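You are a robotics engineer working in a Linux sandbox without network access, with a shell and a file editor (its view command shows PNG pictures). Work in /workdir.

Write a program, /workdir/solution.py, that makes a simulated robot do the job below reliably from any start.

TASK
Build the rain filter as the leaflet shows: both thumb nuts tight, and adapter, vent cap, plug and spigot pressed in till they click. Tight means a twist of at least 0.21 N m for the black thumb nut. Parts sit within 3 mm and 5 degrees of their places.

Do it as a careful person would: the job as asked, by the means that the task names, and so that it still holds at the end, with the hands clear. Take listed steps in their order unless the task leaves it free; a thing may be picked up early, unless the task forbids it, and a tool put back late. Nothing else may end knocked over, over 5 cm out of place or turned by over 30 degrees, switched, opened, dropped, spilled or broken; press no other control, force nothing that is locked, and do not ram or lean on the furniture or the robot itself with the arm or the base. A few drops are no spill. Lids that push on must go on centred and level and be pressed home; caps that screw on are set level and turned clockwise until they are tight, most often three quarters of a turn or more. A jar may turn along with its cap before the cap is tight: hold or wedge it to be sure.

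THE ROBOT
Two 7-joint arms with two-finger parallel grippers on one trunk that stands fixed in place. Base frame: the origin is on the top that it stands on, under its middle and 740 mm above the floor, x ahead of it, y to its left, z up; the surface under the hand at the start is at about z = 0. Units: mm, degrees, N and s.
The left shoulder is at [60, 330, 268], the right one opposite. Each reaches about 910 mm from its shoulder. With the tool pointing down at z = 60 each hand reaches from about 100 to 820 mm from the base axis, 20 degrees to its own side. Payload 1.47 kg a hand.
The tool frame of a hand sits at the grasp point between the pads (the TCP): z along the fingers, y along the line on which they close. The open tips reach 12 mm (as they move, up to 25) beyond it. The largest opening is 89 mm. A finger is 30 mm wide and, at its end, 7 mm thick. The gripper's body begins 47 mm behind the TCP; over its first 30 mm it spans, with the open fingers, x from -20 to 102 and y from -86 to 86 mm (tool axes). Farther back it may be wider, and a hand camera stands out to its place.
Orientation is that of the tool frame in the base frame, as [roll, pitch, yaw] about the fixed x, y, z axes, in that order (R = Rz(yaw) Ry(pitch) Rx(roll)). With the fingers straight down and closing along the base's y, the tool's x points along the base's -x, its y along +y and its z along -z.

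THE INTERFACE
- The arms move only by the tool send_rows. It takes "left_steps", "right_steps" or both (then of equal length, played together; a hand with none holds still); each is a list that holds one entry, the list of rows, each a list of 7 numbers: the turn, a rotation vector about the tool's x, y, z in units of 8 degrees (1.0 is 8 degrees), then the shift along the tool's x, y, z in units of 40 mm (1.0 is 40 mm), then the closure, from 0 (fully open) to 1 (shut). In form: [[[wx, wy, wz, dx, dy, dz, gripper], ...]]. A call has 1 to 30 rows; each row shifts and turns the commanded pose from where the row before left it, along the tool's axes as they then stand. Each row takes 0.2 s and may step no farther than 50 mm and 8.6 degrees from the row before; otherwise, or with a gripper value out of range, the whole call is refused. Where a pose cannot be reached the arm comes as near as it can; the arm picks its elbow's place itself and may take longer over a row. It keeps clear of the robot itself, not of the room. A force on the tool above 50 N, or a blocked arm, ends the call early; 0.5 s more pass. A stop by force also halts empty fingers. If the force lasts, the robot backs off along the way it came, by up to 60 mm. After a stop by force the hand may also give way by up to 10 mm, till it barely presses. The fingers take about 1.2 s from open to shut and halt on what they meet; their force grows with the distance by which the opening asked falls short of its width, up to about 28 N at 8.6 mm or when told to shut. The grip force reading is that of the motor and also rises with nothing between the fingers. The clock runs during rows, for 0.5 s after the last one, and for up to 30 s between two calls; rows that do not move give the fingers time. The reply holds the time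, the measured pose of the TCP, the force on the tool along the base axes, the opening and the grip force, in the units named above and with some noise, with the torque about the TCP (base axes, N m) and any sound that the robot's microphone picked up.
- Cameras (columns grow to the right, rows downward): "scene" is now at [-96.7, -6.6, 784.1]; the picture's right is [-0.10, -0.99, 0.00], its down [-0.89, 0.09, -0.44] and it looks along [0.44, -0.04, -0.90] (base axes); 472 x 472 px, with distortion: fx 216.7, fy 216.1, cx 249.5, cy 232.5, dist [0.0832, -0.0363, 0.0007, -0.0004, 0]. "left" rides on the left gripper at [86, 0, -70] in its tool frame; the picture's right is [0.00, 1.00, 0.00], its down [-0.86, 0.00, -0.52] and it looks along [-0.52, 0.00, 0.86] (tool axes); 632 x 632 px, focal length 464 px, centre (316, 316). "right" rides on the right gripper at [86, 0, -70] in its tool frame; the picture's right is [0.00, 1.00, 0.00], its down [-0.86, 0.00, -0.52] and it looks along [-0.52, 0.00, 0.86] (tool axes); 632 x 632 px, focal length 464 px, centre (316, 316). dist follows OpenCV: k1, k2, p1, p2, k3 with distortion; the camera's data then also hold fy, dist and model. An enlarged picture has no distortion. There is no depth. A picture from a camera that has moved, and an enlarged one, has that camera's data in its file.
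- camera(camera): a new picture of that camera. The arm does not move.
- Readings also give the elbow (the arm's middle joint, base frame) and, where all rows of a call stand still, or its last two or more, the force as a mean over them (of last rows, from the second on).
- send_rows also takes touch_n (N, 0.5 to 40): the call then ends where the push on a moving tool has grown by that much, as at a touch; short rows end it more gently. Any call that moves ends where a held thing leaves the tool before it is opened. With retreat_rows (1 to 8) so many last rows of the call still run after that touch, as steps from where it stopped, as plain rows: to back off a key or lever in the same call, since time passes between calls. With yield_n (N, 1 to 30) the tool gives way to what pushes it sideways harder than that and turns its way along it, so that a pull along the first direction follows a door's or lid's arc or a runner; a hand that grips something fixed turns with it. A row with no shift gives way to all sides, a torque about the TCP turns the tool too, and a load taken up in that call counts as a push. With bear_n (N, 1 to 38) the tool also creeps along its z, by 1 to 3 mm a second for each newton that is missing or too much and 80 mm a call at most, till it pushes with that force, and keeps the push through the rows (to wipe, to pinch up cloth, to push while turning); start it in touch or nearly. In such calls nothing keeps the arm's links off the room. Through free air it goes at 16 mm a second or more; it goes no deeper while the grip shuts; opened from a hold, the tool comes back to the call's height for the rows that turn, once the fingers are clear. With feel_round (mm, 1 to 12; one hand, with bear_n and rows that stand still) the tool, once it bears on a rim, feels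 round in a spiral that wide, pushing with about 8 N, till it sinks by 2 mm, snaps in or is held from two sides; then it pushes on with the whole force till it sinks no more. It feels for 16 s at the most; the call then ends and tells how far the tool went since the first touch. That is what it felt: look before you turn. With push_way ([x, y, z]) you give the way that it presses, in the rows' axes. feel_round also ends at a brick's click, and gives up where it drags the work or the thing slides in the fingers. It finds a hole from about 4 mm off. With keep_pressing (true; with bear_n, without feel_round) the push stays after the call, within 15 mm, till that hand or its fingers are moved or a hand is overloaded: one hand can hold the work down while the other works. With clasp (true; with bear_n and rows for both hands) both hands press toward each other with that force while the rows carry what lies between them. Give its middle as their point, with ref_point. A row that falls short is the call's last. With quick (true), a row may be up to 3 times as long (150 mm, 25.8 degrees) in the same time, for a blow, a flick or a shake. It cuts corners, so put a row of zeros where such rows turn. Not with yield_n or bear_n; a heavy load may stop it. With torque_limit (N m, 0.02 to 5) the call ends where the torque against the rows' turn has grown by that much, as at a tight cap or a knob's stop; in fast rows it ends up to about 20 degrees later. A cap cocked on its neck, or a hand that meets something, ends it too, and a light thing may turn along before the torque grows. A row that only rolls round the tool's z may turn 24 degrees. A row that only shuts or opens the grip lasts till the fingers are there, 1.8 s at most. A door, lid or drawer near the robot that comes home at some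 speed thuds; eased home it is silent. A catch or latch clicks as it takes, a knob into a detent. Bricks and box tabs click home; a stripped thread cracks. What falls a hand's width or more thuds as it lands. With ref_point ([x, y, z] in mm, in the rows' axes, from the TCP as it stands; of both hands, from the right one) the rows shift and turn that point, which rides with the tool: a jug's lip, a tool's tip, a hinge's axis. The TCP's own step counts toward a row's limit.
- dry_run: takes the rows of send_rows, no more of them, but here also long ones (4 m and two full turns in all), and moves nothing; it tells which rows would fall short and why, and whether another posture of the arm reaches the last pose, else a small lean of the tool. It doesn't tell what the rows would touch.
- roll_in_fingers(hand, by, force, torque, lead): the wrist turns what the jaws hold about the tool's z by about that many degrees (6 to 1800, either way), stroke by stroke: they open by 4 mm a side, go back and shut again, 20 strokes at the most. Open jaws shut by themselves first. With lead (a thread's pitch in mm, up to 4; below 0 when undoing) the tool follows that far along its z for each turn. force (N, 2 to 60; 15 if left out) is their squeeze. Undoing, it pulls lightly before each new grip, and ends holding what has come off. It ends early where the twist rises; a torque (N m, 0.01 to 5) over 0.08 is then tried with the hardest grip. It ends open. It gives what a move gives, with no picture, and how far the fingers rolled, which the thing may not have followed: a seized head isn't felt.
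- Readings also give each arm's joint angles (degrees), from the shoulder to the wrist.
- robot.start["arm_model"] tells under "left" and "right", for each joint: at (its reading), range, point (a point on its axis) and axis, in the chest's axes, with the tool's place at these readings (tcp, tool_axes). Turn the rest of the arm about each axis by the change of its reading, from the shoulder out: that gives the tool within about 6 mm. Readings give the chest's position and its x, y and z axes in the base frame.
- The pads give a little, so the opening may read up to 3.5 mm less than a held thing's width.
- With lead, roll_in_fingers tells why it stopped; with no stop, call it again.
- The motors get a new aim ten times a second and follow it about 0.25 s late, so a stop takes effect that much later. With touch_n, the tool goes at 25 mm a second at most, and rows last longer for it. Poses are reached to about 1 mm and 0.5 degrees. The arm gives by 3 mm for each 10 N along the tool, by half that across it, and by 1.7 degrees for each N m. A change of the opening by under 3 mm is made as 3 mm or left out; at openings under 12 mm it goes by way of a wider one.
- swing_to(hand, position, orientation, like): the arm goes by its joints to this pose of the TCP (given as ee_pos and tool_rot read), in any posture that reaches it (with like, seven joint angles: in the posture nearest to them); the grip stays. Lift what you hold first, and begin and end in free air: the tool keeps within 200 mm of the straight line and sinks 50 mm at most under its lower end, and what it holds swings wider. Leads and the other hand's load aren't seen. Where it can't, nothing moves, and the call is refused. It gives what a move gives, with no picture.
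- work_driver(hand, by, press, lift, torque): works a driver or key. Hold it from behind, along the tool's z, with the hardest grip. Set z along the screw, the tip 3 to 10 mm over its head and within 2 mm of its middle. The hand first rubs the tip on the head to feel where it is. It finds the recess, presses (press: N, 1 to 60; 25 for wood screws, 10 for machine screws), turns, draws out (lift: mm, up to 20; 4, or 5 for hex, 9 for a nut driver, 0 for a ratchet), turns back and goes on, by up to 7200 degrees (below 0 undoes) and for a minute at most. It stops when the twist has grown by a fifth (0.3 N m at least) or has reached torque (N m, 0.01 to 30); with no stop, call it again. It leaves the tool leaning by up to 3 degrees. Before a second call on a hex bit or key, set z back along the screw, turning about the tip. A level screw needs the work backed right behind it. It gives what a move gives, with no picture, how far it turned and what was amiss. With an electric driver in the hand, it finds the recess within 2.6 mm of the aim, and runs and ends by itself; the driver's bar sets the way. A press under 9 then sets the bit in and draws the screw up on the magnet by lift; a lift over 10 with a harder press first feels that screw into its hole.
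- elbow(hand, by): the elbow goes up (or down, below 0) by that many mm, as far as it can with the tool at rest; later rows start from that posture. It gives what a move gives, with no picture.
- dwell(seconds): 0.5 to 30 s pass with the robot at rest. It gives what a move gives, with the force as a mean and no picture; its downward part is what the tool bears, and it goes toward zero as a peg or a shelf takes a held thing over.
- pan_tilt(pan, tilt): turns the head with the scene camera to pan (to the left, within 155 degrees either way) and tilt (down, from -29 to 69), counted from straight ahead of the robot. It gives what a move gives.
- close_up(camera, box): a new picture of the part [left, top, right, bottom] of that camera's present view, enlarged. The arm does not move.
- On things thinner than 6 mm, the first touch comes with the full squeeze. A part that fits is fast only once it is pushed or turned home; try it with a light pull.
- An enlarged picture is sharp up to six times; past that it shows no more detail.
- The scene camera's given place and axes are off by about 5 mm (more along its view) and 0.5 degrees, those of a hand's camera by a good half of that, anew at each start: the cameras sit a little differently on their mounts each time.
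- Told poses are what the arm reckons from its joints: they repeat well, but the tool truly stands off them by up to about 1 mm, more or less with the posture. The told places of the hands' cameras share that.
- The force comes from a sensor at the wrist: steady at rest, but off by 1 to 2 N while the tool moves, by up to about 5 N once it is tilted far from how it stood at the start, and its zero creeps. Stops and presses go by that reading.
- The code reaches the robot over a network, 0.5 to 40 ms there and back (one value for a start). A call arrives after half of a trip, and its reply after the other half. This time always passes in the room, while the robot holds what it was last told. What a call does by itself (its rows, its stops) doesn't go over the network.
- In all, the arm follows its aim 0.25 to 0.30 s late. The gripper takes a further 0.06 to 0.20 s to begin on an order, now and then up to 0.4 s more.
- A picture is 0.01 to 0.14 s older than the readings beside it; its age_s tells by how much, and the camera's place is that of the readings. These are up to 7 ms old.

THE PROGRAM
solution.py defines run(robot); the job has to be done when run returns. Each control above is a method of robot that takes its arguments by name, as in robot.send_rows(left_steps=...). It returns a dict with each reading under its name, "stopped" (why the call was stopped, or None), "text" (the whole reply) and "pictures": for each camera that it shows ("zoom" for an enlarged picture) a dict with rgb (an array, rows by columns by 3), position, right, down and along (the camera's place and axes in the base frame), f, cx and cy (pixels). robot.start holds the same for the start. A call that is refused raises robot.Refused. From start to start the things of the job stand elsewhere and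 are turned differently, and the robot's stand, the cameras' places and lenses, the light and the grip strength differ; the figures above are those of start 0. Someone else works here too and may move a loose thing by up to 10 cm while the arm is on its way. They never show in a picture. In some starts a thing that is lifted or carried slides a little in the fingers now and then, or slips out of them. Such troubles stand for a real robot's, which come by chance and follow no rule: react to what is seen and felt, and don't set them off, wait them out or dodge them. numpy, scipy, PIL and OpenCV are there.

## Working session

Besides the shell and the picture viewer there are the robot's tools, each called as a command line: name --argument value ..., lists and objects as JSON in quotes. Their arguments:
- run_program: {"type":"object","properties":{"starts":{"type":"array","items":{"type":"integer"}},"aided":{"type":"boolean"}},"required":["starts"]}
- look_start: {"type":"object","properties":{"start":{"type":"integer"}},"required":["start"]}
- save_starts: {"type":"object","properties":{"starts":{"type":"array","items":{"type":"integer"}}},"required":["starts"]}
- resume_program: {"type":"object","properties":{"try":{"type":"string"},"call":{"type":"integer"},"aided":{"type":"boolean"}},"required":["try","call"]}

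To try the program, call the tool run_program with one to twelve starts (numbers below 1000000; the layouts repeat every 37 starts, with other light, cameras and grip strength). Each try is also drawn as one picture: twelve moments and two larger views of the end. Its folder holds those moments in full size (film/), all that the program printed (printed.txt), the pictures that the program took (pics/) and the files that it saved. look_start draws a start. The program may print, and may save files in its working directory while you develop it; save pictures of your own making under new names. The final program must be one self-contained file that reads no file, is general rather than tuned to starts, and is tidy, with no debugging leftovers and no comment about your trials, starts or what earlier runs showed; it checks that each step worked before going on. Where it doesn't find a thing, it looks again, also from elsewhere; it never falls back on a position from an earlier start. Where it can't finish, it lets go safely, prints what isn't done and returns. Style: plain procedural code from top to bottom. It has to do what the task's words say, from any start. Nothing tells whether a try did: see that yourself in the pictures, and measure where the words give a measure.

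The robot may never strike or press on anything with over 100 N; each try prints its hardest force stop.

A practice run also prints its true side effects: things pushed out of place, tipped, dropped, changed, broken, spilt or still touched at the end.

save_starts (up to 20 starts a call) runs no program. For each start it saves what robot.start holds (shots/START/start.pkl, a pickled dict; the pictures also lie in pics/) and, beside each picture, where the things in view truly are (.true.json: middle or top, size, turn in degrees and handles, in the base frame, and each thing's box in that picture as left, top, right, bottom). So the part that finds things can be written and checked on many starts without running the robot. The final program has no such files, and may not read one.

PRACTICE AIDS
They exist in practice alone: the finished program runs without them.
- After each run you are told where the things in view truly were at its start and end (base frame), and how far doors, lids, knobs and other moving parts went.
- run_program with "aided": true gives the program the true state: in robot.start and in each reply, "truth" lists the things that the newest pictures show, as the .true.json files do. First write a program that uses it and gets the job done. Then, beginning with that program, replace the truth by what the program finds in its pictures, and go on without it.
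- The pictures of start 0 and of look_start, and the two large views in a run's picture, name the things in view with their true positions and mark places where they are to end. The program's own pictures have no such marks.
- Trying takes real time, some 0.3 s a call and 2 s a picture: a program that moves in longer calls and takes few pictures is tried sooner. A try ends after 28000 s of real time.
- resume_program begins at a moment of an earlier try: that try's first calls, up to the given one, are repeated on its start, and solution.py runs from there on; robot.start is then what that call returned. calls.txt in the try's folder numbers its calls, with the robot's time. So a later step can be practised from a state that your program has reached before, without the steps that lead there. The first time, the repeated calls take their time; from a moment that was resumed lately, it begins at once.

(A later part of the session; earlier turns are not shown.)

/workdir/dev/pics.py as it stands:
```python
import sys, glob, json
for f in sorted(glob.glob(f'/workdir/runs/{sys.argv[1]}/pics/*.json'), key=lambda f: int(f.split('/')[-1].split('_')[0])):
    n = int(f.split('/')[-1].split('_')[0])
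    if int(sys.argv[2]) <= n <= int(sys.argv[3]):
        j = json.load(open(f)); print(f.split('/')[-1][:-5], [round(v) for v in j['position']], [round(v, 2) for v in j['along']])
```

```bash
cd /workdir; cat src/i_steps.py
```

```text
# ---------------------------------------------------------------- taking and placing a part

BALL_DROP, STANDOFF = 19.0, 7.0
PUT_TRIES = 4


def seat_of(job, name):
    """The goal at which a part is let go in its place, with the play by which it may stay short of it. The ball
    drops the last bit into its ring."""
    depth, lead = SEATS[name][2:]
    pose, play = place_of(job, name) @ shift(z=BALL_DROP * (name == "ball")), max(3.5, depth / 5)
    return SimpleNamespace(pose=pose, way=-pose[:3, 2], depth=depth, lead=lead, play=1.8 if name in NUTS else play,
                           seat=True)


def resting_goal(name, pose):
    return SimpleNamespace(pose=pose, way=-UP, depth=25, lead=55, play=10 if name in SLOTS else 32, seat=False)


def change(name, before, after):
    """How far a part's middle has moved between two poses, and by how many degrees it has turned."""
    return (np.linalg.norm(carry(after, MIDDLES[name]) - carry(before, MIDDLES[name])),
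            np.linalg.norm(turn_of(inverse(before) @ after)) * (name != "ball"))


def approach(job, option):
    """Bring a hand, opened as far as needed, to where it hovers before a pose."""
    work_with(job, option.hand)
    if width(job, option.hand) > option.opening + 3:
        set_grip(job, option.opening)
    job.tried = option.pose
    travel(job, option.backed)
    job.way_back = option.pose @ shift(z=-HOVER)
    set_grip(job, option.opening)


def withdraw(job):
    """Back the hand straight out of its work."""
    job.way_back = tool(job, job.working) @ shift(z=-HOVER)
    glide(job, job.way_back)


def forget(job, name, place):
    job.places.pop(name, None)
    job.last_seen[name] = place


def doubt(job, name):
    """Give up the place at which a part seemed to be."""
    job.misses[name].append(job.places[name][:3, 3])
    forget(job, name, job.places[name][:3, 3])


def check_place(job, name, pictures):
    """Look again at a part that is about to be taken; it has to be about where it was."""
    before = job.places[name]
    if not best_pictures(job, name, pictures, before):
        return
    if not find_part(job, name, pictures):
        job.places[name] = before
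        doubt(job, name)
        raise Trouble("it is not where it was")
    moved, turned = change(name, before, job.places[name])
    if moved > 5 or turned > 8:
        raise Trouble("it lies otherwise than it seemed to")


def holding(job):
    return abs(width(job, job.working) - job.held.span) < 3.5


def take(job, name, plan):
    """Pick a part up."""
    hand, grip, pictures = plan.take.hand, plan.grip, []
    approach(job, plan.take)
    job.places[name] = plan.take.pose @ inverse(grip.pose)
    for back in (HOVER, 25):
        glide(job, job.places[name] @ grip.pose @ shift(z=-back), 0.7)
        pictures.append(look(job))
        check_place(job, name, pictures)
    aim = job.places[name] @ grip.pose
    glide(job, aim @ shift(z=-25), 0.4)
    if feel_toward(job, aim) > 3.5:
        raise Trouble("the fingers met something on the way to it")
    set_grip(job, grip.span - 9)
    if abs(width(job, hand) - grip.span) > 3.5:
        set_grip(job, plan.take.opening)
        job.misses[name].append(job.places[name][:3, 3])
        raise Trouble("the fingers did not close on it")
    at = tool(job, hand)
    centred = at @ frame((inverse(at) @ aim)[:3, 3] * (1, 0, 1)) @ inverse(grip.pose)
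    ahead = unit(np.cross(at[:3, 1], UP))
    axes = np.transpose([ahead, at[:3, 1], np.cross(ahead, at[:3, 1])])
    pose, score = match(job, name, [look(job)], centred, (1.5, 0.1, 0.3, 0.1, 1.5, 0.1), axes)
    pose = pose if score > LIKELY else centred
    job.held = SimpleNamespace(name=name, span=grip.span, pose=inverse(at) @ pose, home=pose, tries=0)
    forget(job, name, at[:3, 3])
    lift(job)


def lift(job):
    """Lift the held part straight up, or on a slant where something overhangs it."""
    at, things = tool(job, job.working), room(job, without=ZONES)[len(BENCH):]
    points = carry(at, load_points(job, 4))
    ways = LIFT * UP + np.vstack([(0, 0, 0), spins(8)[:, :3, 0] * 12])
    free = [clearance(things, points + np.linspace(way / 10, way, 10)[:, None], enough=4).sum() for way in ways]
    job.way_back = frame(ways[np.argmax(free) if max(free) > free[0] + 2 else 0]) @ at
    glide(job, job.way_back)


def check_hold(job, picture):
    """See whether the held part has slid down or swung in the fingers, and note where it now sits; tell whether
    the picture shows that. The spigot can also skew about the ridge of its barb."""
    held, at = job.held, tool(job, job.working)
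    if not holding(job):
        raise Trouble("it has left the fingers")
    before, pad = at @ held.pose, at @ shift(z=tip_reach(held.span) - 8)
    down = -unit(UP - at[2, 1] * at[:3, 1])
    aside, skew = (1.2, 4) if held.span == BARB else (0.25, 0.15)
    pose, score = match(job, held.name, [picture], before, (0.2, aside, 0.2, skew, 0.3, skew), at[:3, :3])
    for doubt, slides, leans in ((0.7, (0, 3, 6, 9, 12, 15), (0,)), (SURE, (-3, 3, 9), both_ways(6, 12, 20))):
        for slide, lean in product(slides, leans) if score < doubt else []:
            start = frame(down * slide) @ pad @ turn(y=lean) @ inverse(pad) @ before
            slid, slid_score = match(job, held.name, [picture], start, (1, aside, 1, skew, 2, skew), at[:3, :3])
            if slid_score - 0.08 > max(score, LIKELY):
                pose, score = slid, slid_score - 0.08
    pose = pose if score > LIKELY else before
    held.pose = inverse(at) @ pose
    moved, turned = change(held.name, before, pose)
    if moved > 3 or turned > 4:
        raise Trouble("it has slid in the fingers")
    return score > 0.18


def check_housing(job, picture):
    """Fit the housing, with all that is in it, to a close picture. Their noted places follow by a part of the
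    difference; give the rest, which holds for the hand that took the picture."""
    names, housing = ["housing", *job.seated], job.places["housing"]
    near = frame(picture.eye[:3, 3] + picture.eye[:3, 2] * 150)
    shape = [solid for name in names for solid in placed(SHAPES[name], inverse(near) @ job.places[name])]
    pose, share = fit([(picture, shape, hiders(job, picture, *names))], near, (0.8, 0.8, 0.25, 0.05, 0.05, 0.15), 12)
    difference = pose @ inverse(near) if share > 0.25 else frame()
    off = inverse(housing) @ difference @ housing
    followed = housing @ shift(*off[:2, 3] / 4) @ turn(z=turn_of(off)[2] / 4) @ inverse(housing)
    job.places.update({name: followed @ job.places[name] for name in names})
    return difference @ inverse(followed)


def insert(job, goal, end):
    """Move the held part slowly to where it rests, with the tool at end; where it meets a rim, feel for the way in."""
    name = job.held.name
    for side in (0, 1.2, -1.2, 2.4, -2.4, 3.6, -3.6) if name in SLOTS else ():
        aside = frame(goal.pose[:3, 0] * side) @ end
        glide(job, frame(-goal.way * (goal.depth + STANDOFF)) @ aside, 0.5)
        if feel_toward(job, frame(-goal.way * (goal.depth - 10)) @ aside, 3.0, 1.8) < 2:
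            end = aside
            break
    beyond = 0 if name == "ball" and goal.seat else 4
    short = feel_toward(job, frame(goal.way * beyond) @ end) - beyond
    if short > goal.play and goal.seat and name not in SLOTS and holding(job):
        send(job, [STILL] * 3, bear_n=8, feel_round=3, push_way=(tool(job, job.working)[:3, :3].T @ goal.way).tolist())
        short = (end - tool(job, job.working))[:3, 3] @ goal.way
    return short < goal.play


def put(job, goal):
    """Bring the held part to a goal, push it home there if it can click, and let go."""
    held, hand = job.held, job.working
    held.tries += 1
    option = plan_put(job, hand, held.name, held_grip(job), goal)
    if not option:
        held.tries += PUT_TRIES
        raise Trouble("this grip does not suit its place")
    place, job.tried = option.pose @ held.pose, option.pose
    spin = inverse(goal.pose) @ place
    travel(job, option.lifted)

    def tool_at(back):
        return backing(place, goal.way, back, option.slant) @ place @ inverse(held.pose)

    job.way_back = tool_at(goal.lead)
    for back in (goal.lead, goal.depth + STANDOFF):
        glide(job, tool_at(back), 0.7)
        picture = look(job)
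        if not check_hold(job, picture) and goal.seat:
            held.tries += PUT_TRIES
            raise Trouble("it does not show in the fingers as it should")
        if goal.seat:
            place = check_housing(job, picture) @ seat_of(job, held.name).pose @ spin
    glide(job, tool_at(goal.depth + STANDOFF), 0.4)
    unloaded = force_at_rest(job)
    for back in (12, 8, 5, 2) if option.slant else ():
        if feel_toward(job, tool_at(back), 10.0, 2.0) > 2.5:
            raise Trouble("it does not go in")
    arrived, pushed = insert(job, goal, tool_at(0)), goal.seat and held.name in PRESSES
    if arrived and pushed:
        push_home(job, goal.way, unloaded, 8.0 if held.name == "spigot" else 4.0)
    ease(job, unloaded - goal.way * 3 * pushed)
    if holding(job) and not (job.clicked and pushed or arrived and not (pushed and held.name == "spigot")):
        raise Trouble("it does not go in")
    set_grip(job, option.opening)
    job.held, job.places[held.name] = None, place_of(job, held.name) @ spin if goal.seat else place
    job.seated += [held.name] if goal.seat else []
    withdraw(job)


def held_grip(job):
    return SimpleNamespace(pose=inverse(job.held.pose), span=job.held.span)


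def as_it_is(name, pose, rise=0.0):
    """Ways for a part to rest on the bench, or hang just over it, tipped as it is at a pose."""
    return [shift(z=rise) @ rest for rest in resting(name, frame(axes=pose[:3, :3]), 6)]


def free_places(job, name, ways):
    """Goals on the bench near the housing, with room round them, where a part can be set down in these ways."""
    spots = carry(job.places["housing"], [(x, y, 0) for x in range(-160, 241, 20) for y in range(-400, 361, 20)])
    things = room(job, without=[name])[len(BENCH):]
    spots = spots[distance(things, spots + 10 * UP) > np.ptp(SKINS[name], axis=0).max() / 2 + 35]
    chosen = []
    for spot in sorted(spots, key=lambda spot: np.linalg.norm(spot - (330, 0, 0))):
        if all(np.linalg.norm(spot - earlier) > 90 for earlier in chosen):
            chosen.append(spot)
    return [resting_goal(name, frame(spot) @ rest) for spot in chosen[:4]
            for rests in ways for rest in rests[::max(len(rests) // 5, 1)]]


def plan_fetch(job, name):
    """The next move that gets a part toward its seat: which part to take and how, and where to set it down if not
    in the seat; or None. It may first have to lie better, or a neighbour may have to go."""
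    seat = seat_of(job, name)
    if plan := plan_move(job, name, takes_of(job, name, job.places[name]), seat):
        return name, plan, None
    takes = list(takes_of(job, name, job.places[name]))
    goals = free_places(job, name, RESTS[name]) if takes else []
    suiting = [grip for grip in GRIPS[name] if any(plan_put(job, hand, name, grip, seat) for hand in HANDS)]
    for goal in goals:
        onward = plan_move(job, name, takes_of(job, name, goal.pose, suiting), seat)
        if onward and (plan := plan_move(job, name, takes, goal)):
            return name, plan, goal
    gaps = {near: clearance(placed(SHAPES[near], job.places[near]), carry(job.places[name], SKINS[name]), enough=50)
            for near in SEATS if near in job.places and near not in (name, "lid", *job.seated)}
    for near in sorted((near for near in gaps if gaps[near] < 50), key=gaps.get):
        its_takes = list(takes_of(job, near, job.places[near]))
        for goal in free_places(job, near, [as_it_is(near, job.places[near])]):
            if plan := plan_move(job, near, its_takes, goal):
                return near, plan, goal
    for goal in job.chance.permutation(goals):
        if plan := plan_move(job, name, takes, goal):
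            return name, plan, goal
    return None


def drag(job, name):
    """Draw a part a little way toward more room, with the shut fingers on top of it."""
    points, things = carry(job.places[name], SKINS[name]), room(job, without=[name])[len(BENCH):]
    ways = spins(12)[:, :3, 0] * 40
    crowding = [np.exp(-distance(things, [points + way / 2, points + way]) / 10).mean() for way in ways]
    way = job.chance.choice(ways[np.argsort(crowding)[:3]])
    top = points[points[:, 2] > points[:, 2].max() - 3].mean(0)
    try:
        option, grip = plan_reach(job, name, frame(top), DRAGS, (0.0,), way)
        approach(job, option)
        glide(job, option.pose)
        feel_toward(job, shift(z=-15) @ option.pose)
        at = tool(job, job.working)
        send(job, rows_to(at, frame(way) @ at, 4.0), bear_n=6, yield_n=12, push_way=(-at[2, :3]).tolist())
        withdraw(job)
    finally:
        forget(job, name, top + way / 2)


def fell_into_seat(job, name):
    """Tell whether a part is found lying in its seat, and note it if so."""
    seat = place_of(job, name)
    moved, turned = min((change(name, job.places[name], seat @ spin) for spin in SYMMETRY[name]), key=sum)
    if moved < 3 and turned < 9:
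        job.places[name] = seat
        job.seated.append(name)
    return name in job.seated


def fetch(job, name):
    """Get a part into a hand, in a grip that suits its seat."""
    for attempt in range(4):
        if name not in job.places:
            search(job, name)
            if name != "lid" and fell_into_seat(job, name):
                return
        if not (move := plan_fetch(job, name)):
            drag(job, name)
            continue
        part, plan, better_place = move
        take(job, part, plan)
        if not better_place:
            return
        put(job, better_place)
    raise Trouble("no grip suits its place")


def set_down(job):
    """Put the held part back where it was, unless that is on the housing, or on a free place of the bench."""
    name, pose = job.held.name, tool(job, job.working) @ job.held.pose
    ways = RESTS[name], [as_it_is(name, pose)], [as_it_is(name, pose, 15)]
    goals = [goal for each in ways for goal in free_places(job, name, each)]
    if clearance(placed(HOUSING, job.places["housing"]), carry(job.held.home, SKINS[name])) > 3:
        goals.insert(0, resting_goal(name, job.held.home))
    for goal in goals:
        if plan_put(job, job.working, name, held_grip(job), goal):
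            return put(job, goal)
    raise Trouble("there is no place to set it down")


def check_seat(job, name):
    """See that a part sits in its seat; in doubt, look from other sides too."""
    spot = job.places[name][:3, 3]
    for bearing in (None, 180, 60):
        for picture in [look(job)] if bearing is None else view(job, spot, 260, tilt=20, bearing=bearing):
            off = check_housing(job, picture)
            seat = off @ job.places[name]
            pose, score = match(job, name, [picture], seat, (1, 1, 1, 1, 1, 1))
            moved, turned = change(name, seat, pose)
            if score > (SURE if name == "lid" else 0.25) and moved < 2.5 and turned < 4:
                job.places[name] = inverse(off) @ (pose if name == "lid" else seat)
                return
    job.seated.remove(name)
    forget(job, name, spot)
    raise Trouble("it does not sit in its place")


# ---------------------------------------------------------------- pressing and screwing

def hover_over(job, name, option, grip):
    """Bring a hand close before a seated part, corrected by a picture; give the tool's pose for the grip."""
    job.places[name] = option.pose @ inverse(grip.pose)
    approach(job, option)
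    glide(job, job.places[name] @ grip.pose @ shift(z=-30), 0.7)
    ready = check_housing(job, look(job)) @ job.places[name] @ grip.pose
    glide(job, ready @ shift(z=-30), 0.4)
    if feel_toward(job, ready) > 2:
        raise Trouble("the fingers met something on the way to it")
    return ready


def press(job, name):
    """Press a part home with the finger tips, till it clicks."""
    way = seat_of(job, name).way
    ready = hover_over(job, name, *plan_reach(job, name, job.places[name], PRESSES[name], (0.0,), -3 * way))
    unloaded = force_at_rest(job)
    feel_toward(job, frame(way * 9) @ ready)
    push_home(job, way, unloaded, 5.0)
    ease(job, unloaded)
    glide(job, ready)
    withdraw(job)
    if not job.clicked:
        raise Trouble("it did not click")


NUT_GRIP, NUT_FREE, TIGHT = 20.0, 38.0, 0.26


def roll_rows(angle, down=0.0, step=23.9):
    count = int(abs(angle) / step) + 1
    return [[0, 0, angle / count, 0, 0, down / count]] * count


def roll_range(job, option):
    """The widest range of clockwise wrist angles through which the hand can roll freely at an option."""
    arm, rolls = job.arms[option.hand], np.arange(-120, 121, 10)
    angles = np.c_[np.tile(option.angles[:6], (len(rolls), 1)), rolls * arm["clockwise"]]
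    obstacles = room(job, without=NUTS) + arm_shape(job, other(option.hand), PARKED)
    hand_room = clearance(obstacles, carry_each(tool_poses(arm, angles), BODY_POINTS))
    free = np.minimum(link_room(arm, angles, obstacles), hand_room) > 5
    runs = ndimage.label(free)[0]
    if not free.any():
        raise Trouble("the hand has no room to turn it")
    widest = rolls[runs == np.bincount(runs[free]).argmax()]
    return widest[0], widest[-1]


def screw(job, name):
    """Run a thumb nut down its stud, stroke by stroke, and tighten it."""
    grips = grips_at(10, NUT_WIDTH, (0,), (4,))
    option, grip = plan_reach(job, name, job.places[name], grips, (NUT_FREE - NUT_WIDTH,), 10 * UP)
    hand, (first, last) = option.hand, roll_range(job, option)
    hover_over(job, name, option, grip)
    lowest = (seat_of(job, name).pose @ shift(z=-NUT_TRAVEL) @ grip.pose)[2, 3]

    def wrist():
        return posture(job, hand)[6] * job.arms[hand]["clockwise"]

    def regrip(opening):
        if send(job, [[*STILL, NUT_FREE]] + roll_rows(first - wrist()) + [STILL, [*STILL, opening]]):
            raise Trouble("the hand was stopped: " + job.now["stopped"])

    turned = 0.0
    while turned < 360 * (NUT_TRAVEL / NUT_PITCH + 3):
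        regrip(NUT_GRIP)
        begin = wrist()
        down = min((last - begin) / 360 * NUT_PITCH, max(tool(job, hand)[2, 3] - lowest, 0))
        stopped = send(job, [[0, 0, 0, 0, 0, 0.8]] + roll_rows(last - begin, down), torque_limit=0.15)
        turned += wrist() - begin
        if stopped and turned > 360 * (NUT_TRAVEL / NUT_PITCH - 1.5):
            break
        send(job, [[0, 0, 0, 0, 0, -0.8, NUT_FREE]])
    firm = 0
    for attempt in range(4):
        regrip(0)
        twists = []
        while wrist() < last - 12 and sum(twist > TIGHT for twist in twists) < 4 and len(twists) < 14:
            send(job, roll_rows(8, step=3))
            twists.append(job.now[hand + "_ft_torque"][2])
        firm += max(twists, default=0) > TIGHT
        if firm == 2:
            break
    set_grip(job, NUT_FREE)
    withdraw(job)
    job.places[name] = job.places[name] @ shift(z=lowest - (job.places[name] @ grip.pose)[2, 3])
    if not firm:
        raise Trouble("it did not get tight")


# ---------------------------------------------------------------- the job

def recover(job):
    """After trouble, note a part that has left the fingers and bring the hand back to free air."""
    hand = job.working
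    job.failures += [job.tried] if job.tried is not None else []
    job.tried = None
    try:
        if job.held and not holding(job):
            forget(job, job.held.name, tool(job, hand)[:3, 3])
            job.held = None
            send(job, [STILL] * 5)
        if not job.held and job.now[hand + "_grasp_force"] > 10 and width(job, hand) > 3:
            set_grip(job, width(job, hand) + 8)
        if job.way_back is not None:
            glide(job, job.way_back)
    except Trouble as trouble:
        print("backing off:", trouble)


def mount(job, name):
    """Put one part in its place and make it fast, trying again after trouble."""
    job.clicked, vain_searches = False, 0
    for attempt in range(14):
        try:
            if name not in job.seated:
                if job.held and (job.held.name != name or job.held.tries >= PUT_TRIES):
                    set_down(job)
                if not job.held:
                    fetch(job, name)
                if job.held:
                    put(job, seat_of(job, name))
            if name in PRESSES and job.clicked:
                return
            check_seat(job, name)
            if name in PRESSES:
                press(job, name)
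            if name in NUTS:
                screw(job, name)
                check_seat(job, name)
            return
        except Trouble as trouble:
            print(f"{name}: {trouble}")
            recover(job)
            vain_searches += isinstance(trouble, Missing)
            if vain_searches == 2:
                break
            if attempt % 4 == 3 and name in job.places and name not in job.seated:
                doubt(job, name)
    raise Trouble(f"the {name} could not be fitted")


def let_go(job):
    """End with empty hands, clear of the filter."""
    for attempt in range(8):
        try:
            if job.held:
                set_down(job)
            for hand in (job.working, other(job.working)):
                park(job, hand)
            return
        except Trouble as trouble:
            print("clearing the hands:", trouble)
            recover(job)


def new_job(robot):
    """All that is known as the work goes on."""
    start = robot.start
    return SimpleNamespace(
        robot=robot, now=start, chance=np.random.default_rng(0),
        arms={hand: describe_arm(start, hand) for hand in HANDS},
        mounts={hand: inverse(read_pose(start, hand)) @ camera_pose(start["pictures"][hand]) for hand in HANDS},
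        calibrated=set(),                       # the hands whose camera's mount has been corrected
        working="right",                        # the hand at work; the other one is parked
        openings=dict.fromkeys(HANDS, OPEN),    # as last asked
        trails={hand: [] for hand in HANDS},    # postures that the arms have come through
        way_back=None,                          # the pose in free air to which the working hand can back off
        tried=None, failures=[],                # the tool's pose of the present try, and those of failed ones
        places={},                              # the poses of all things that stand about
        last_seen={},                           # where parts were taken or lost
        misses={name: [] for name in SEATS},    # where parts seemed to be, but were not
        held=None, seated=[], clicked=False)


def run(robot):
    job, to_do = new_job(robot), list(SEATS)
    try:
        survey(job)
        while to_do:
            mount(job, to_do[0])
            to_do.pop(0)
    except Trouble as trouble:
        print("giving up:", trouble)
    let_go(job)
    print("not done: " + ", ".join(to_do) if to_do else "the rain filter is built")
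```

View /workdir/runs/050_start236/pics/241_left.png

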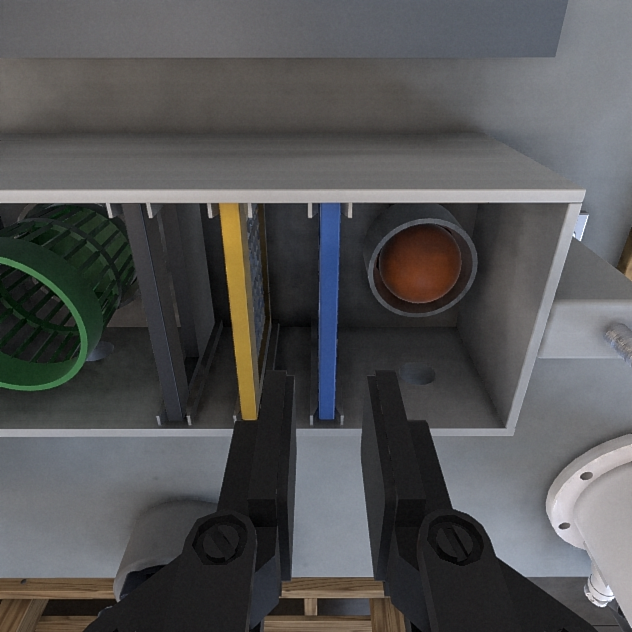

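```bash
cd /workdir; cat runs/050_start241/printed.txt; ls runs/050_start241; python3 dev/pics.py 050_start241 330 440; cat src/c_arm.py; cat src/e_grips.py
```

```text
first nut: the right arm was stopped: stopped (right hand): the held thing left the tool; the commanded pose is now the measured one
first nut: the hand was stopped: stopped in row 5 (left hand): the force on the tool passed its limit at 78 N (the readings are from after the stop); the commanded pose is now the measured one
first nut: this grip does not suit its place
spigot: the left arm was stopped: stopped (left hand): the held thing left the tool; the commanded pose is now the measured one
spigot: the left arm was stopped: stopped (left hand): the held thing left the tool; the commanded pose is now the measured one
the rain filter is built
calls.txt
film
film.png
pics
printed.txt
solution.py
331_right [525, -59, 288] [-0.45, 0.46, -0.77]
336_right [464, -101, 131] [-0.77, -0.11, -0.63]
339_right [453, -104, 98] [-0.77, -0.11, -0.63]
344_right [445, -105, 73] [-0.77, -0.12, -0.62]
349_right [64, 56, 120] [0.68, -0.39, -0.62]
352_right [65, 56, 98] [0.67, -0.39, -0.63]
369_right [46, 67, 121] [0.68, -0.39, -0.62]
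371_right [56, 60, 90] [0.67, -0.39, -0.63]
374_right [62, 54, 66] [0.68, -0.38, -0.63]
379_right [82, 179, 122] [0.55, -0.55, -0.63]
381_right [82, 180, 98] [0.55, -0.55, -0.62]
404_left [65, 126, 160] [0.54, -0.15, -0.83]
407_left [96, 118, 145] [0.53, -0.15, -0.83]
415_left [118, 114, 134] [0.54, -0.16, -0.83]


# ---------------------------------------------------------------- the arms' geometry

JOINT_MARGIN = np.array([8, 6, 8, 4, 8, 6, 18])
JOINT_WEIGHT = np.array([1, 1.2, 0.8, 0.8, 0.5, 0.5, 0.25])
PARKED = np.array([-150.0, -20, 0, 110, 0, 90, 0])


def chain(arm, angles):
    """For each row of joint angles, how each of the seven links stands against the start."""
    change = np.radians(np.atleast_2d(angles) - arm["at"])
    links, total = [], np.eye(4)
    for k in range(7):
        cross, angle = np.cross(np.eye(3), arm["axis"][k]), change[:, k, None, None]
        step = np.tile(np.eye(4), (len(change), 1, 1))
        step[:, :3, :3] += np.sin(angle) * cross + (1 - np.cos(angle)) * (cross @ cross)
        step[:, :3, 3] = arm["point"][k] - step[:, :3, :3] @ arm["point"][k]
        total = total @ step
        links.append(total)
    return np.stack(links, 1)


def tool_poses(arm, angles):
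    return chain(arm, angles)[:, 6] @ arm["tool"]


def describe_arm(start, hand):
    """Joint axes and a string of balls that wraps the links, as they stand at the start."""
    model = start["arm_model"][hand]
    chest = frame(start["chest position"], np.transpose(start["chest axes"]))
    point, axis = carry(chest, model["point"]), unit(np.array(model["axis"]) @ chest[:3, :3].T)
    arm = dict(at=np.array(model["at"]), range=np.array(model["range"]), point=point, axis=axis,
               tool=read_pose(start, hand))
    arm["range"][0, 1] = 130  # farther inward, the trunk is in the way
    arm["range"][5, 0] = 0  # the wrist shakes where it passes through straight
    arm["clockwise"] = np.sign(axis[6] @ arm["tool"][:3, 2])
    shoulder, top, elbow, wrist, knuckle = point[1], point[2], point[3], point[4], point[6]
    upper, fore = unit(top - shoulder), axis[4] * np.sign(axis[4] @ (wrist - elbow))
    bend = wrist - fore * (fore @ (wrist - elbow))
    side = 1 if hand == "right" else -1
    shoulder_side, elbow_side, wrist_side = side * axis[1], -side * axis[3], side * axis[5]
    spans = [(0, shoulder - 120 * UP, shoulder, 47),
             (1, shoulder + 80 * shoulder_side, shoulder + 75 * shoulder_side + 70 * upper, 48),
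             (1, shoulder + 55 * shoulder_side + 100 * upper, shoulder + 150 * upper, 47),
             (2, shoulder + 190 * upper, elbow, 46),
             (3, elbow + 70 * elbow_side, bend + 60 * elbow_side + 60 * fore, 44),
             (3, bend + 40 * elbow_side + 90 * fore, bend + 140 * fore, 44),
             (4, bend + 180 * fore, wrist - 100 * fore, 42),
             (4, wrist - 70 * fore + 30 * wrist_side, wrist + 45 * wrist_side, 36),
             (5, wrist, knuckle, 42), (5, knuckle, knuckle - 105 * arm["tool"][:3, 2], 42)]
    balls = []
    for link, begin, end, radius in spans:
        for part in np.linspace(0, 1, int(np.linalg.norm(end - begin) / 45) + 2):
            balls.append([link, radius, *(begin + part * (end - begin))])
    balls = np.array(balls)
    arm.update(ball_link=balls[:, 0].astype(int), ball_radius=balls[:, 1], ball_place=balls[:, 2:])
    return arm


def link_balls(arm, angles):
    links = chain(arm, angles)[:, arm["ball_link"]]
    return np.einsum("nbij,bj->nbi", links[..., :3, :3], arm["ball_place"]) + links[..., :3, 3]


def solve_angles(arm, poses, angles, pull=0.1, rounds=45):
    """From these angles, joint angles that give each pose, and whether they do. A pull keeps the elbow up."""
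    angles = np.array(angles, float)
    low, high = arm["range"][:, 0] + JOINT_MARGIN, arm["range"][:, 1] - JOINT_MARGIN
    for k in range(rounds):
        links = chain(arm, angles)
        tools = links[:, 6] @ arm["tool"]
        axes = np.einsum("njab,jb->nja", links[..., :3, :3], arm["axis"])
        points = np.einsum("njab,jb->nja", links[..., :3, :3], arm["point"]) + links[..., :3, 3]
        slopes = np.concatenate([np.cross(axes, tools[:, None, :3, 3] - points) / 250, axes], 2).transpose(0, 2, 1)
        twist = Rotation.from_matrix(poses[:, :3, :3] @ tools[:, :3, :3].transpose(0, 2, 1)).as_rotvec()
        miss = np.c_[(poses[:, :3, 3] - tools[:, :3, 3]) / 250, twist]
        size = np.linalg.norm(miss, axis=1)
        if not np.any(pull) and size.max() < 2e-4:
            break
        drift = -np.radians(angles) * (0, 0, 1, 0, 0.15, 0, 0) * pull * (k < rounds - 10)
        wanted = miss * np.minimum(1, 0.5 / np.maximum(size, 1e-9))[:, None] - np.einsum("nij,nj->ni", slopes, drift)
        stiffness = slopes @ slopes.transpose(0, 2, 1) + np.eye(6) * (1e-4 + 0.02 * np.minimum(size, 1))[:, None, None]
        step = np.einsum("nij,ni->nj", slopes, np.linalg.solve(stiffness, wanted[..., None])[..., 0]) + drift
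        angles = np.clip(angles + np.degrees(step), low, high)
    return angles, size < 1e-3


def first_angles(arm, poses):
    """A rough posture for each pose: facing it, elbow up, the wrist rolled about right."""
    wrists = poses[:, :3, 3] - 250 * poses[:, :3, 2] - arm["point"][1]
    angles = np.tile([0.0, 0, 0, 100, 0, 80, 0], (len(poses), 1))
    angles[:, 0] = np.degrees(np.arctan2(wrists[:, 1], wrists[:, 0])) * np.sign(arm["axis"][0, 2])
    links = chain(arm, angles)[:, 6]
    twist = Rotation.from_matrix((poses @ inverse(links @ arm["tool"]))[:, :3, :3]).as_quat(canonical=True)
    along = np.einsum("ni,ni->n", twist[:, :3], links[:, :3, :3] @ arm["axis"][6])
    angles[:, 6] = np.degrees(2 * np.arctan2(along, twist[:, 3]))
    return angles


def awkwardness(arm, angles):
    """A cost for postures near the joints' ends, with the elbow swung out or with the arm stretched."""
    room = np.minimum(angles - arm["range"][:, 0], arm["range"][:, 1] - angles)
    return ((np.maximum(1 - room / (30, 25, 30, 22, 30, 25, 45), 0) ** 2).sum(-1) * 4
            + (angles[..., 2] / 60) ** 2 + np.maximum(1 - angles[..., 3] / 60, 0) * 4)


# ---------------------------------------------------------------- choosing a grip

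def spins(count):
    return np.array([turn(z=360 * k / count) for k in range(count)])


def both_ways(*leans):
    return sorted({side * lean for lean in leans for side in (-1, 1)})


def grips_at(height, span, leans, depths, sides=(0,), across=turn(), cost=0.0, upright=0.0):
    """Grips on a point of a part's axis. The tool leans about the closing line; the point lies a depth
    behind the finger tips and a little to one side of their middle."""
    point = shift(z=height) @ across @ turn(x=180)
    return [SimpleNamespace(span=span, pose=point @ turn(y=lean) @ shift(side, 0, depth - tip_reach(span)),
                            cost=cost + abs(abs(lean) - upright) / 12 + rank * 0.8 + abs(side) / 3)
            for lean in leans for rank, depth in enumerate(depths) for side in sides]


def end_grips(low, high):
    """Grips on the two ends of a part that lies on its side."""
    return grips_at((low + high) / 2, high - low, (0,), (6, 3), SIDES, turn(x=90), cost=8)


def presses_at(height, opening, leans, spin=0.0, upright=0.0):
    """Ways to set the finger tips, or their leading edges, 5 mm off a part's face at this height."""
    point = shift(z=height + 5) @ turn(z=spin) @ turn(x=180)
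    return [SimpleNamespace(span=opening, cost=abs(abs(lean) - upright) / 10,
                            pose=point @ turn(y=lean) @ shift(14.5 * np.sign(lean), 0, -tip_reach(opening)))
            for lean in leans]


LEANS, SIDES = both_ways(0, 12, 25, 38, 50, 65, 80, 90, 102), both_ways(0, 7)
FROM_BELOW = both_ways(115, 130, 145, 160)  # leans for a part that is upside down
STOPPER_GRIPS = grips_at(20, 26, both_ways(45, 60, 70, 80, 90, 100, 115), (8, 5, 2), upright=80)
# On the barb, with the fingers' edges just behind the spigot's shoulder, so that they can push it.
BARB = 14.0
BARB_GRIPS = [grip for lean, depths in ((90, (8, 5)), (80, (3,)), (70, (1,)), (60, (-3,))) for side in (-1, 1)
              for grip in grips_at(23.5, BARB, (side * lean,), depths, (side * 15.3,), cost=-5, upright=90)]
# By the faces, best at the middle of the top edge, else round the rim; or, when it lies flat, by its long edges.
RIM_POINTS = [shift(39 * x, 0, 31 * z) @ turn(y=np.degrees(np.arctan2(x, z)))
              for x in (-1, 0, 1) for z in (-1, 0, 1) if x or z]
PLATE_GRIPS = (grips_at(62, 6, both_ways(0, 12, 25, 38), (8,))
               + [grip for point in RIM_POINTS
                  for grip in grips_at(36, 6, both_ways(0, 25, 50), (11, 4), both_ways(0, 12), point, cost=6)]
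               + [grip for lean, depth in ((12, -1.6), (25, -5.3)) for way in (-90, 90)
                  for grip in grips_at(36, 72, (-lean, lean), (depth,), SIDES, turn(x=way), cost=12)])
GRIPS = {
    "basket": grips_at(64, 56, LEANS, (9, 4)) + grips_at(6, 49.5, FROM_BELOW, (9,)),
    "ball": grips_at(0, 36, (0,), (4,), SIDES),
    **dict.fromkeys(SLOTS, PLATE_GRIPS),
    "lid": [grip for way in (-90, 90) for grip in grips_at(16, 12, both_ways(0, 12, 25), (9, 4), across=turn(z=way))],
    **dict.fromkeys(NUTS, grips_at(10, NUT_WIDTH, LEANS, (6, 3, 0), SIDES)
                    + grips_at(6, NUT_WIDTH, FROM_BELOW, (3,), SIDES) + end_grips(0, 16)),
    "adapter": (grips_at(33, 57.8, LEANS, (11, 5)) + grips_at(33, 80.6, LEANS, (11,), across=turn(z=90), cost=3)
                + [grip for way in (0, 90) for grip in grips_at(4, 49, FROM_BELOW, (3,), SIDES, turn(z=way))]),
    "vent cap": (grips_at(9, 24, LEANS, (5, 2, -1), SIDES) + grips_at(5, 24, FROM_BELOW, (2,), (-4, 4))
                 + end_grips(0, 19)),
    "plug": STOPPER_GRIPS + grips_at(6, 26, FROM_BELOW, (3,), (-4, 4)) + end_grips(-13, 22),
    "spigot": BARB_GRIPS + STOPPER_GRIPS + end_grips(-13, 41),
}
PRESSES = {"adapter": presses_at(23, 42, (0,), 90),
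           "vent cap": presses_at(19, 0, both_ways(0, 20, 40)),
           "plug": presses_at(22, 0, both_ways(40, 55, 70, 82), upright=70),
           "spigot": presses_at(22, 16, both_ways(55, 70, 82), upright=70)}
DRAGS = [grip for spin in range(0, 360, 45) for grip in presses_at(0, 0, (0, 25, 45, 60), spin)]
SYMMETRY = {name: spins(2) if name in SLOTS or name == "adapter" else spins(24) for name in GRIPS}
SYMMETRY["lid"] = spins(1)
SYMMETRY["ball"] = np.array([spin @ turn(x=x, y=y) for spin in spins(24)
                             for x, y in [(0, y) for y in both_ways(0, 8, 16, 30)] + [(x, 0) for x in both_ways(10)]])
HOVER, LIFT = 60.0, 70.0


def hand_options(job, name, pose, grip, obstacles, slacks, way_out):
    """The tool poses at which this grip fits on a part at a pose, the widest safe opening for each, and their costs."""
    poses = pose @ SYMMETRY[name] @ grip.pose
    poses = poses[poses[:, 2, 2] < -0.12]
    if not len(poses):
        return poses, np.zeros(0), np.zeros(0)
    margin, opening = np.full(len(poses), -np.inf), np.zeros(len(poses))
    floor, others = obstacles[:1], obstacles[1:]
    shut = carry_each(poses, hand_points(grip.span, 4))
    fits = np.flatnonzero((clearance(floor, shut, enough=8) > 1) & (clearance(others, shut, enough=8) > 1))
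    for slack in slacks if len(fits) else []:
        wide = min(grip.span + slack, OPEN)
        points = hand_points(wide, 4)
        way_in = np.vstack([points, points[::3] - (0, 0, 20), points[::3] - (0, 0, 45)])
        free = clearance(others, carry_each(poses[fits], way_in), enough=8)
        free = np.minimum(free, clearance(others, shut[fits, ::2] + way_out, enough=8))
        free = np.minimum(free, (wide - grip.span) / 2 + 1 if slack else 8)
        better = free > margin[fits] + 0.3
        margin[fits[better]], opening[fits[better]] = free[better], wide
    failed = np.zeros(len(poses))
    for failure in job.failures:
        failed += np.abs((poses - failure)[:, :3] * (15, 15, 15, 0.2)).max((1, 2)) < 2
    keep = (margin > 0.7) & (failed < 3)
    poses, opening, margin, failed = poses[keep], opening[keep], margin[keep], failed[keep]
    tilt = angle_from_up(-poses[:, :3, 2])
    sight_lines = np.hstack([carry_each(poses, np.linspace((0, 0, 15), (86, 0, -100), 30)),
                             carry_each(poses, np.linspace((0, 0, 15), (86, 0, -70), 30)) + 2 * way_out])
    blind = clearance(others, sight_lines, enough=8) < 2 if len(poses) else 0
    return poses, opening, 8 / (margin + 0.5) + (tilt / 35) ** 2 + 5 * blind + 4 * failed


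def best_option(job, hand, options, obstacles, way_out):
    """The cheapest of these options that the arm can reach and leave again, both backward and by the motions in
    way_out; or None."""
    poses, openings, costs = options
    obstacles = obstacles + arm_shape(job, other(hand), PARKED)
    for first in range(0, len(poses), 48):
        order = np.argsort(costs)[first:first + 48]
        angles, arm_costs = reach(job, hand, poses[order], obstacles)
        totals = costs[order] + arm_costs + np.abs(angles[:, 6]) / 200
        found = []
        for k in np.argsort(totals)[:min(6, np.isfinite(totals).sum())]:
            if found and min(option.cost for option in found) < totals[k] + 0.5:
                break
            pose = poses[order[k]]
            backed = follow(job, hand, angles[k], [pose @ shift(z=-back) for back in (HOVER / 2, HOVER)])
            lifted = follow(job, hand, angles[k], [motion @ pose for motion in way_out])
            if backed is None or lifted is None:
                continue
            free = link_room(job.arms[hand], np.vstack([angles[k], backed, lifted]), obstacles).min()
            passed = np.array([pose, pose @ shift(z=-HOVER), way_out[-1] @ pose, shift(z=50) @ way_out[-1] @ pose])
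            if free > least_room(job) and clearance(obstacles, carry_each(passed, BODY_POINTS), enough=5).min() > 3:
                found.append(SimpleNamespace(hand=hand, pose=pose, opening=openings[order[k]], backed=backed[-1],
                                             angles=angles[k], lifted=lifted[-1],
                                             cost=totals[k] + max(10 - free, 0) + (hand != job.working) * 0.4))
        if found:
            return min(found, key=lambda option: option.cost)
    return None


def takes_of(job, name, pose, grips=None):
    """Each grip that takes a part from a pose, the plainest first, with the best option of each hand."""
    obstacles, known = room(job, without=[name]), room(job, without=[name, "verge"])
    for grip in sorted(GRIPS[name] if grips is None else grips, key=lambda grip: grip.cost):
        options = hand_options(job, name, pose, grip, known, (22.0, 13.0, 7.0), 40 * UP)
        for hand in HANDS:
            if take := best_option(job, hand, options, obstacles, [shift(z=LIFT / 2), shift(z=LIFT)]):
                yield grip, take


def backing(place, way, back, slant):
    """The motion that draws a part back from its place against the way in. With a slant, it swings aside as it
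    comes out, and the hand rolls up a little."""
    pivot, swung = frame(place[:3, 3] + 4 * way), slant * np.sqrt(back / 17)
    return pivot @ turn(z=swung) @ turn(*-0.3 * swung * way) @ inverse(pivot) @ frame(-way * back)


def plan_put(job, hand, name, grip, goal):
    """The best option for bringing a part in this grip to a goal; or None. The spigot can be pushed home by its
    barb only; where that leaves the hand no room before the port, it goes in on a slant."""
    pushed_in = name == "spigot" and goal.seat
    if pushed_in and grip.span != BARB:
        return None
    obstacles = room(job, without=[name])
    options = hand_options(job, name, goal.pose, grip, obstacles, (12.0, 6.0), -goal.way * goal.lead / 2)
    for slant in (0, -33, 33) if pushed_in else (0,):
        way_out = [backing(goal.pose, goal.way, goal.lead * part, slant) for part in (0.3, 0.6, 1)]
        if option := best_option(job, hand, options, obstacles, way_out):
            option.slant = slant
            return option


def plan_move(job, name, takes, goal):
    """The best of these ways to take a part that also brings it to a goal; or None."""
    best = None
    for grip, take in takes:
        if best and best.cost < grip.cost + 3.5:
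            break
        put = plan_put(job, take.hand, name, grip, goal)
        if put and (not best or grip.cost + take.cost + put.cost < best.cost):
            best = SimpleNamespace(grip=grip, take=take, cost=grip.cost + take.cost + put.cost)
    return best


def plan_reach(job, name, pose, grips, slacks, way_out):
    """The best hand and grip for working on a part that stays where it is."""
    obstacles, found = room(job, without=[name]), []
    for grip in grips:
        options = hand_options(job, name, pose, grip, obstacles, slacks, way_out)
        found += [(option.cost + grip.cost, option, grip) for hand in HANDS
                  if (option := best_option(job, hand, options, obstacles, [frame(way_out)]))]
    if not found:
        raise Trouble("no hand reaches it")
    return min(found, key=lambda each: each[0])[1:]
```

```bash
cd /workdir; cat src/b_shapes.py; ls shots | head -50; sed -n 395,416p runs/050_start241/calls.txt
```

```text
# ---------------------------------------------------------------- what the things look like

RIM = 95.0                     # top of the housing's walls
FLOOR = 20.0                   # its inner floor
STAND_TOP = 50.0               # where the lid lies at first
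BASKET_Y, BALL_Y, STUD_Y = 72.0, -82.0, 138.0
PORTS = {"plug": shift(-61, BASKET_Y, 42) @ turn(y=-90), "spigot": shift(-61, BALL_Y, 60) @ turn(y=-90)}
NUTS = ("first nut", "second nut")
SLOTS = {"weir plate": 20.0, "coarse screen": -10.0, "fine screen": -40.0}
NUT_WIDTH, NUT_PITCH, NUT_TRAVEL = 29.4, 1.25, 7.5
# In the leaflet's order: what takes the part, the part's pose there at the first touch, how deep it goes in
# and from how far it comes.
SEATS = {
    "basket": ("housing", shift(0, BASKET_Y, FLOOR), 14, 85),
    "ball": ("housing", shift(0, BALL_Y, FLOOR + 18), 8, 70),
    **{name: ("housing", shift(0, y, FLOOR), RIM - FLOOR, 100) for name, y in SLOTS.items()},
    "lid": ("housing", shift(z=RIM), 20, 45),
    **{name: ("housing", shift(0, side * STUD_Y, RIM + 5 + NUT_TRAVEL), 7, 35) for name, side in zip(NUTS, (1, -1))},
    "adapter": ("lid", shift(0, BASKET_Y, 8.3), 14, 35),
    "vent cap": ("lid", shift(0, BALL_Y, 7.3), 10, 35),
    **{name: ("housing", port @ shift(z=1.8), 10, 17) for name, port in PORTS.items()},
}

HOUSING = [prism(49, 114, 0, RIM, wall=4.1, edges="top"), prism(45, 110, 0, FLOOR, edges=False),
           rod(30, 0, 30, 27.7, at=shift(y=BASKET_Y), edges="top"),
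           rod(23.55, 0, 46, 21.2, at=shift(y=BALL_Y), edges="top"),
           *[rod(13, -13, 0, 9.6, at=port, edges="top") for port in PORTS.values()],
           *[block((-11.7, 11.7), (side * 114, side * 149.8), (0, 94.2), edges="top") for side in (-1, 1)],
           *[block((-11.6, 11.6), (side * 150, side * 171.8), (-20, 4.4), edges="top") for side in (-1, 1)],
           *[rod(3.8, RIM, 114.5, at=shift(y=side * STUD_Y), edges="sides") for side in (-1, 1)],
           *[block((side * 39.5, side * 46), (-46.5, 26.5), (0, RIM), edges=False) for side in (-1, 1)]]
LID = [prism(49.2, 114, 0, 5, edges="top"), prism(5.2, 31.6, 5, 26.1, edges="top"), prism(6, 32, 5, 25, edges=False),
       rod(28, 5, 22.2, 25.5, at=shift(y=BASKET_Y), edges="top"), rod(6.4, 5, 17, at=shift(y=BALL_Y), edges="top"),
       *[block((-13.9, 13.9), (side * 114, side * 151.8), (0, 5), edges="top") for side in (-1, 1)],
       *[rod(4.75, 0, 5, at=shift(y=side * STUD_Y), edges="top") for side in (-1, 1)]]
WEIR, SCREEN = ([prism(44, 3, 0, 72), prism(37, 3, sill, 60)] for sill in (38, 6))  # a plate and its window
NUT = [rod(14.65, 4, 16), rod(8, 0, 4), rod(4.3, 0, 16, edges="ends")]
STOPPER = [rod(13, 0, 22), rod(8, -10, 0, edges="sides"), rod(6.7, -13, -10, edges="bottom")]
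SHAPES = {
    "housing": HOUSING, "lid": LID, "weir plate": WEIR, "coarse screen": SCREEN, "fine screen": SCREEN,
    "basket": [rod(28, 58, 72, 25.7), rod(24.3, 0, 8), rod(26, 8, 58, 24, edges=False)],
    "ball": [ball(18)],
    "first nut": NUT, "second nut": NUT,
    "adapter": [prism(40.3, 28.9, 20, 43, 11, 2.6), rod(24.5, 0, 21.5, 20.5), rod(28.5, 20, 23, 22, edges=False),
                prism(40, 28.6, 20, 23, 11, 6, edges=False),
                *[block((side * 22, side * 36), (-24, 24), (20, 23), edges=False) for side in (-1, 1)]],
    "vent cap": [rod(12, 0, 16), rod(9.6, 0, 10, edges="bottom"), rod(8.3, 16, 19, edges="dome")],
    "plug": STOPPER, "spigot": STOPPER + [rod(6.5, 22, 41), rod(3.9, -13, 41, edges="ends")],
    "stand": [prism(41, 101, -20, 8), *[block((-41, 41), (side * 76, side * 101), (8, STAND_TOP)) for side in (-1, 1)]],
    "rack": [prism(52, 65, -20, 8, edges="top"),
             *[block((side * 45, side * 52), (-60, 60), (8, 30), edges="top") for side in (-1, 1)],
             *[block((side * 39, side * 45), (y - 1, y + 1), (8, 30), edges=False)
               for side in (-1, 1) for y in (-47, -37, -5, 5, 37, 47)],
             *[rod(3.5, 8, 9, at=shift(y=y), edges="top") for y in (-20, 20)]],
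    "board": [prism(104.8, 69.8, -20, 8, edges="top"), rod(12.5, 8, 11, 10, at=shift(67.5, 36), edges="top"),
              *[rod(3.5, 8, 16.5, at=shift(5, y), edges="top") for y in (-36, 36)],
              *[block((-85, -52), (y - 2, y + 2), (8, 12.5), edges="top") for y in (-44, -28, 28, 44)]],
    "leaflet": [prism(148, 210, -40, 0, at=turn(y=-63) @ shift(148), edges="top"),
                block((20, 193), (-210, 210), (0, 30), edges=False)],
}
# Spaces that the arms keep out of: the work places next door, the verge before them (into which only the fingers
# dip, after a part that lies there), and the whole bench as long as it is not known.
ZONES = {"neighbours": [block((-150, 600), (-1400, -560), (0, 120)), block((220, 600), (-1400, -470), (0, 270)),
                        block((-300, 600), (400, 1400), (0, 60))],
         "verge": [block((-150, 600), (-560, -455), (0, 45))],
         "anything": [block((130, 740), (-1400, 1400), (0, 130)), block((220, 740), (-1400, 1400), (0, 275))]}
SHAPES.update(ZONES)
BENCH = [block((-500, 1500), (-2000, 2000), (-100, 0)), block((735, 900), (-2000, 2000), (0, 1500))]
TRUNK = [rod(50, 0, 50), rod(36, 50, 85), block((-80, 67), (-32, 32), (80, 103)),
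         rod(16, 0, 720, at=shift(-12, 0, 100) @ turn(y=-9)), block((-160, -70), (-45, 45), (740, 830)),
         *[rod(radius, 0, top, at=shift(60, y)) for y in (-330, 330) for radius, top in ((64, 22), (50, 160))],
         *[block((-38, 20), (y - 24, y + 24), (0, 62)) for y in (-330, 330)]]
# A hand without its fingers, with its camera.
HAND_BODY = [prism(26, 52, -85, -47, 10), prism(36, 52, -150, -85, 25), rod(40, -200, -150),
             block((-57, -28), (-17, 17), (-119, -79)), prism(14, 14, -13, 13, at=shift(91, 0, -80) @ turn(y=-31)),
             prism(30, 6, -6, 6, at=shift(58, 0, -104) @ turn(y=-31))]
# The robot keeps its hands, taken as a few balls, out of these columns round its arms' feet.
ARM_BASES = [rod(radius, low, high, at=shift(60, y))
             for y in (-330, 330) for radius, low, high in ((70, 0, 200), (78, 200, 330))]
HULL_PLACES = np.array([(0, 0, 18), (0, 0, -100), (0, 0, -150), (0, -75, -45), (0, 75, -45), (108, 0, -75)])
HULL_RADII = np.array([23.6, 54, 54, 2, 2, 4])


def tip_reach(opening):
    """How far the finger tips reach beyond the TCP."""
    return np.sqrt(53 ** 2 - (opening / 2 - 9.6) ** 2) - 28.1


def pad_shape(opening):
    """The finger tips as the hand's camera sees them."""
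    solids = []
    for side in (-1, 1):
        at = shift(0, side * opening / 2, tip_reach(opening) - 19.9) @ turn(x=-90 * side)
        solids += [prism(14.65, 18.63, 0, 2, 3, at=at), prism(15.65, 18.3, 2, 7, 1.2, at=at, edges="top")]
    return solids


def finger_shape(opening):
    """Of each finger: its tip, the rib behind that, its shank and the link to the hand."""
    tip, inner = tip_reach(opening), opening / 2
    knuckle = np.array([np.interp(opening, (0, 45, 89), places) for places in ((51, 70, 86), (-37, -49, -66))])
    solids = []
    for side in (-1, 1):
        link = (knuckle - (inner + 13, tip - 43)) * (side, 1)
        at = shift(0, side * (inner + 13), tip - 43) @ turn(x=-np.degrees(np.arctan2(link[0], link[1])))
        solids += [block((-15.3, 15.3), (side * inner, side * (inner + 7)), (tip - 41, tip)),
                   block((-9, 9), (side * (inner + 7), side * (inner + 13)), (tip - 41, tip - 10), edges=False),
                   block((-15, 15), (side * (inner + 3), side * (inner + 15)), (-50, tip - 41), edges=False),
                   prism(8, 6, 0, np.hypot(*link), at=at @ shift(y=side * 6), edges=False)]
    return solids


def skin(shape, step):
    """Points spread over the surface of a shape."""
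    points = []
    for solid in shape:
        half_x, half_y, half_z = solid["half"]
        corners = [] if solid["corner"] else [(a * half_x, b * half_y) for a in (-1, 1) for b in (-1, 1)]
        ring = np.vstack([loop(half_x, half_y, solid["corner"], step)[0], *corners])
        layers = [np.c_[ring, np.full(len(ring), z)] for z in np.linspace(-half_z, half_z, int(half_z / step) + 2)]
        if solid["edges"] == "ball":
            latitudes = np.linspace(-1.5, 1.5, 9)
            layers = [np.c_[ring * np.cos(a), np.full(len(ring), half_z * np.sin(a))] for a in latitudes]
        points.append(carry(solid["at"], np.vstack(layers)))
    return np.vstack(points)
0
1
10
11
12
127
13
130
136
139
14
145
146
15
16
17
18
19
2
20
21
22
23
24
25
26
27
28
29
3
30
31
32
33
34
35
36
4
5
6
7
8
9
395 618.3 s swing_to
396 620.7 s swing_to
397 620.8 s camera
398 622.7 s send_rows
399 622.7 s camera
400 624.5 s send_rows
401 625.5 s send_rows
402 626.6 s send_rows
403 629.6 s send_rows
404 630.6 s send_rows
405 633.0 s send_rows
406 640.3 s swing_to
407 641.8 s swing_to
408 643.0 s send_rows
409 644.7 s send_rows
410 645.7 s send_rows
411 645.7 s camera
412 647.0 s send_rows
413 648.0 s send_rows
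414 648.9 s send_rows
415 649.9 s send_rows
416 649.9 s camera
```

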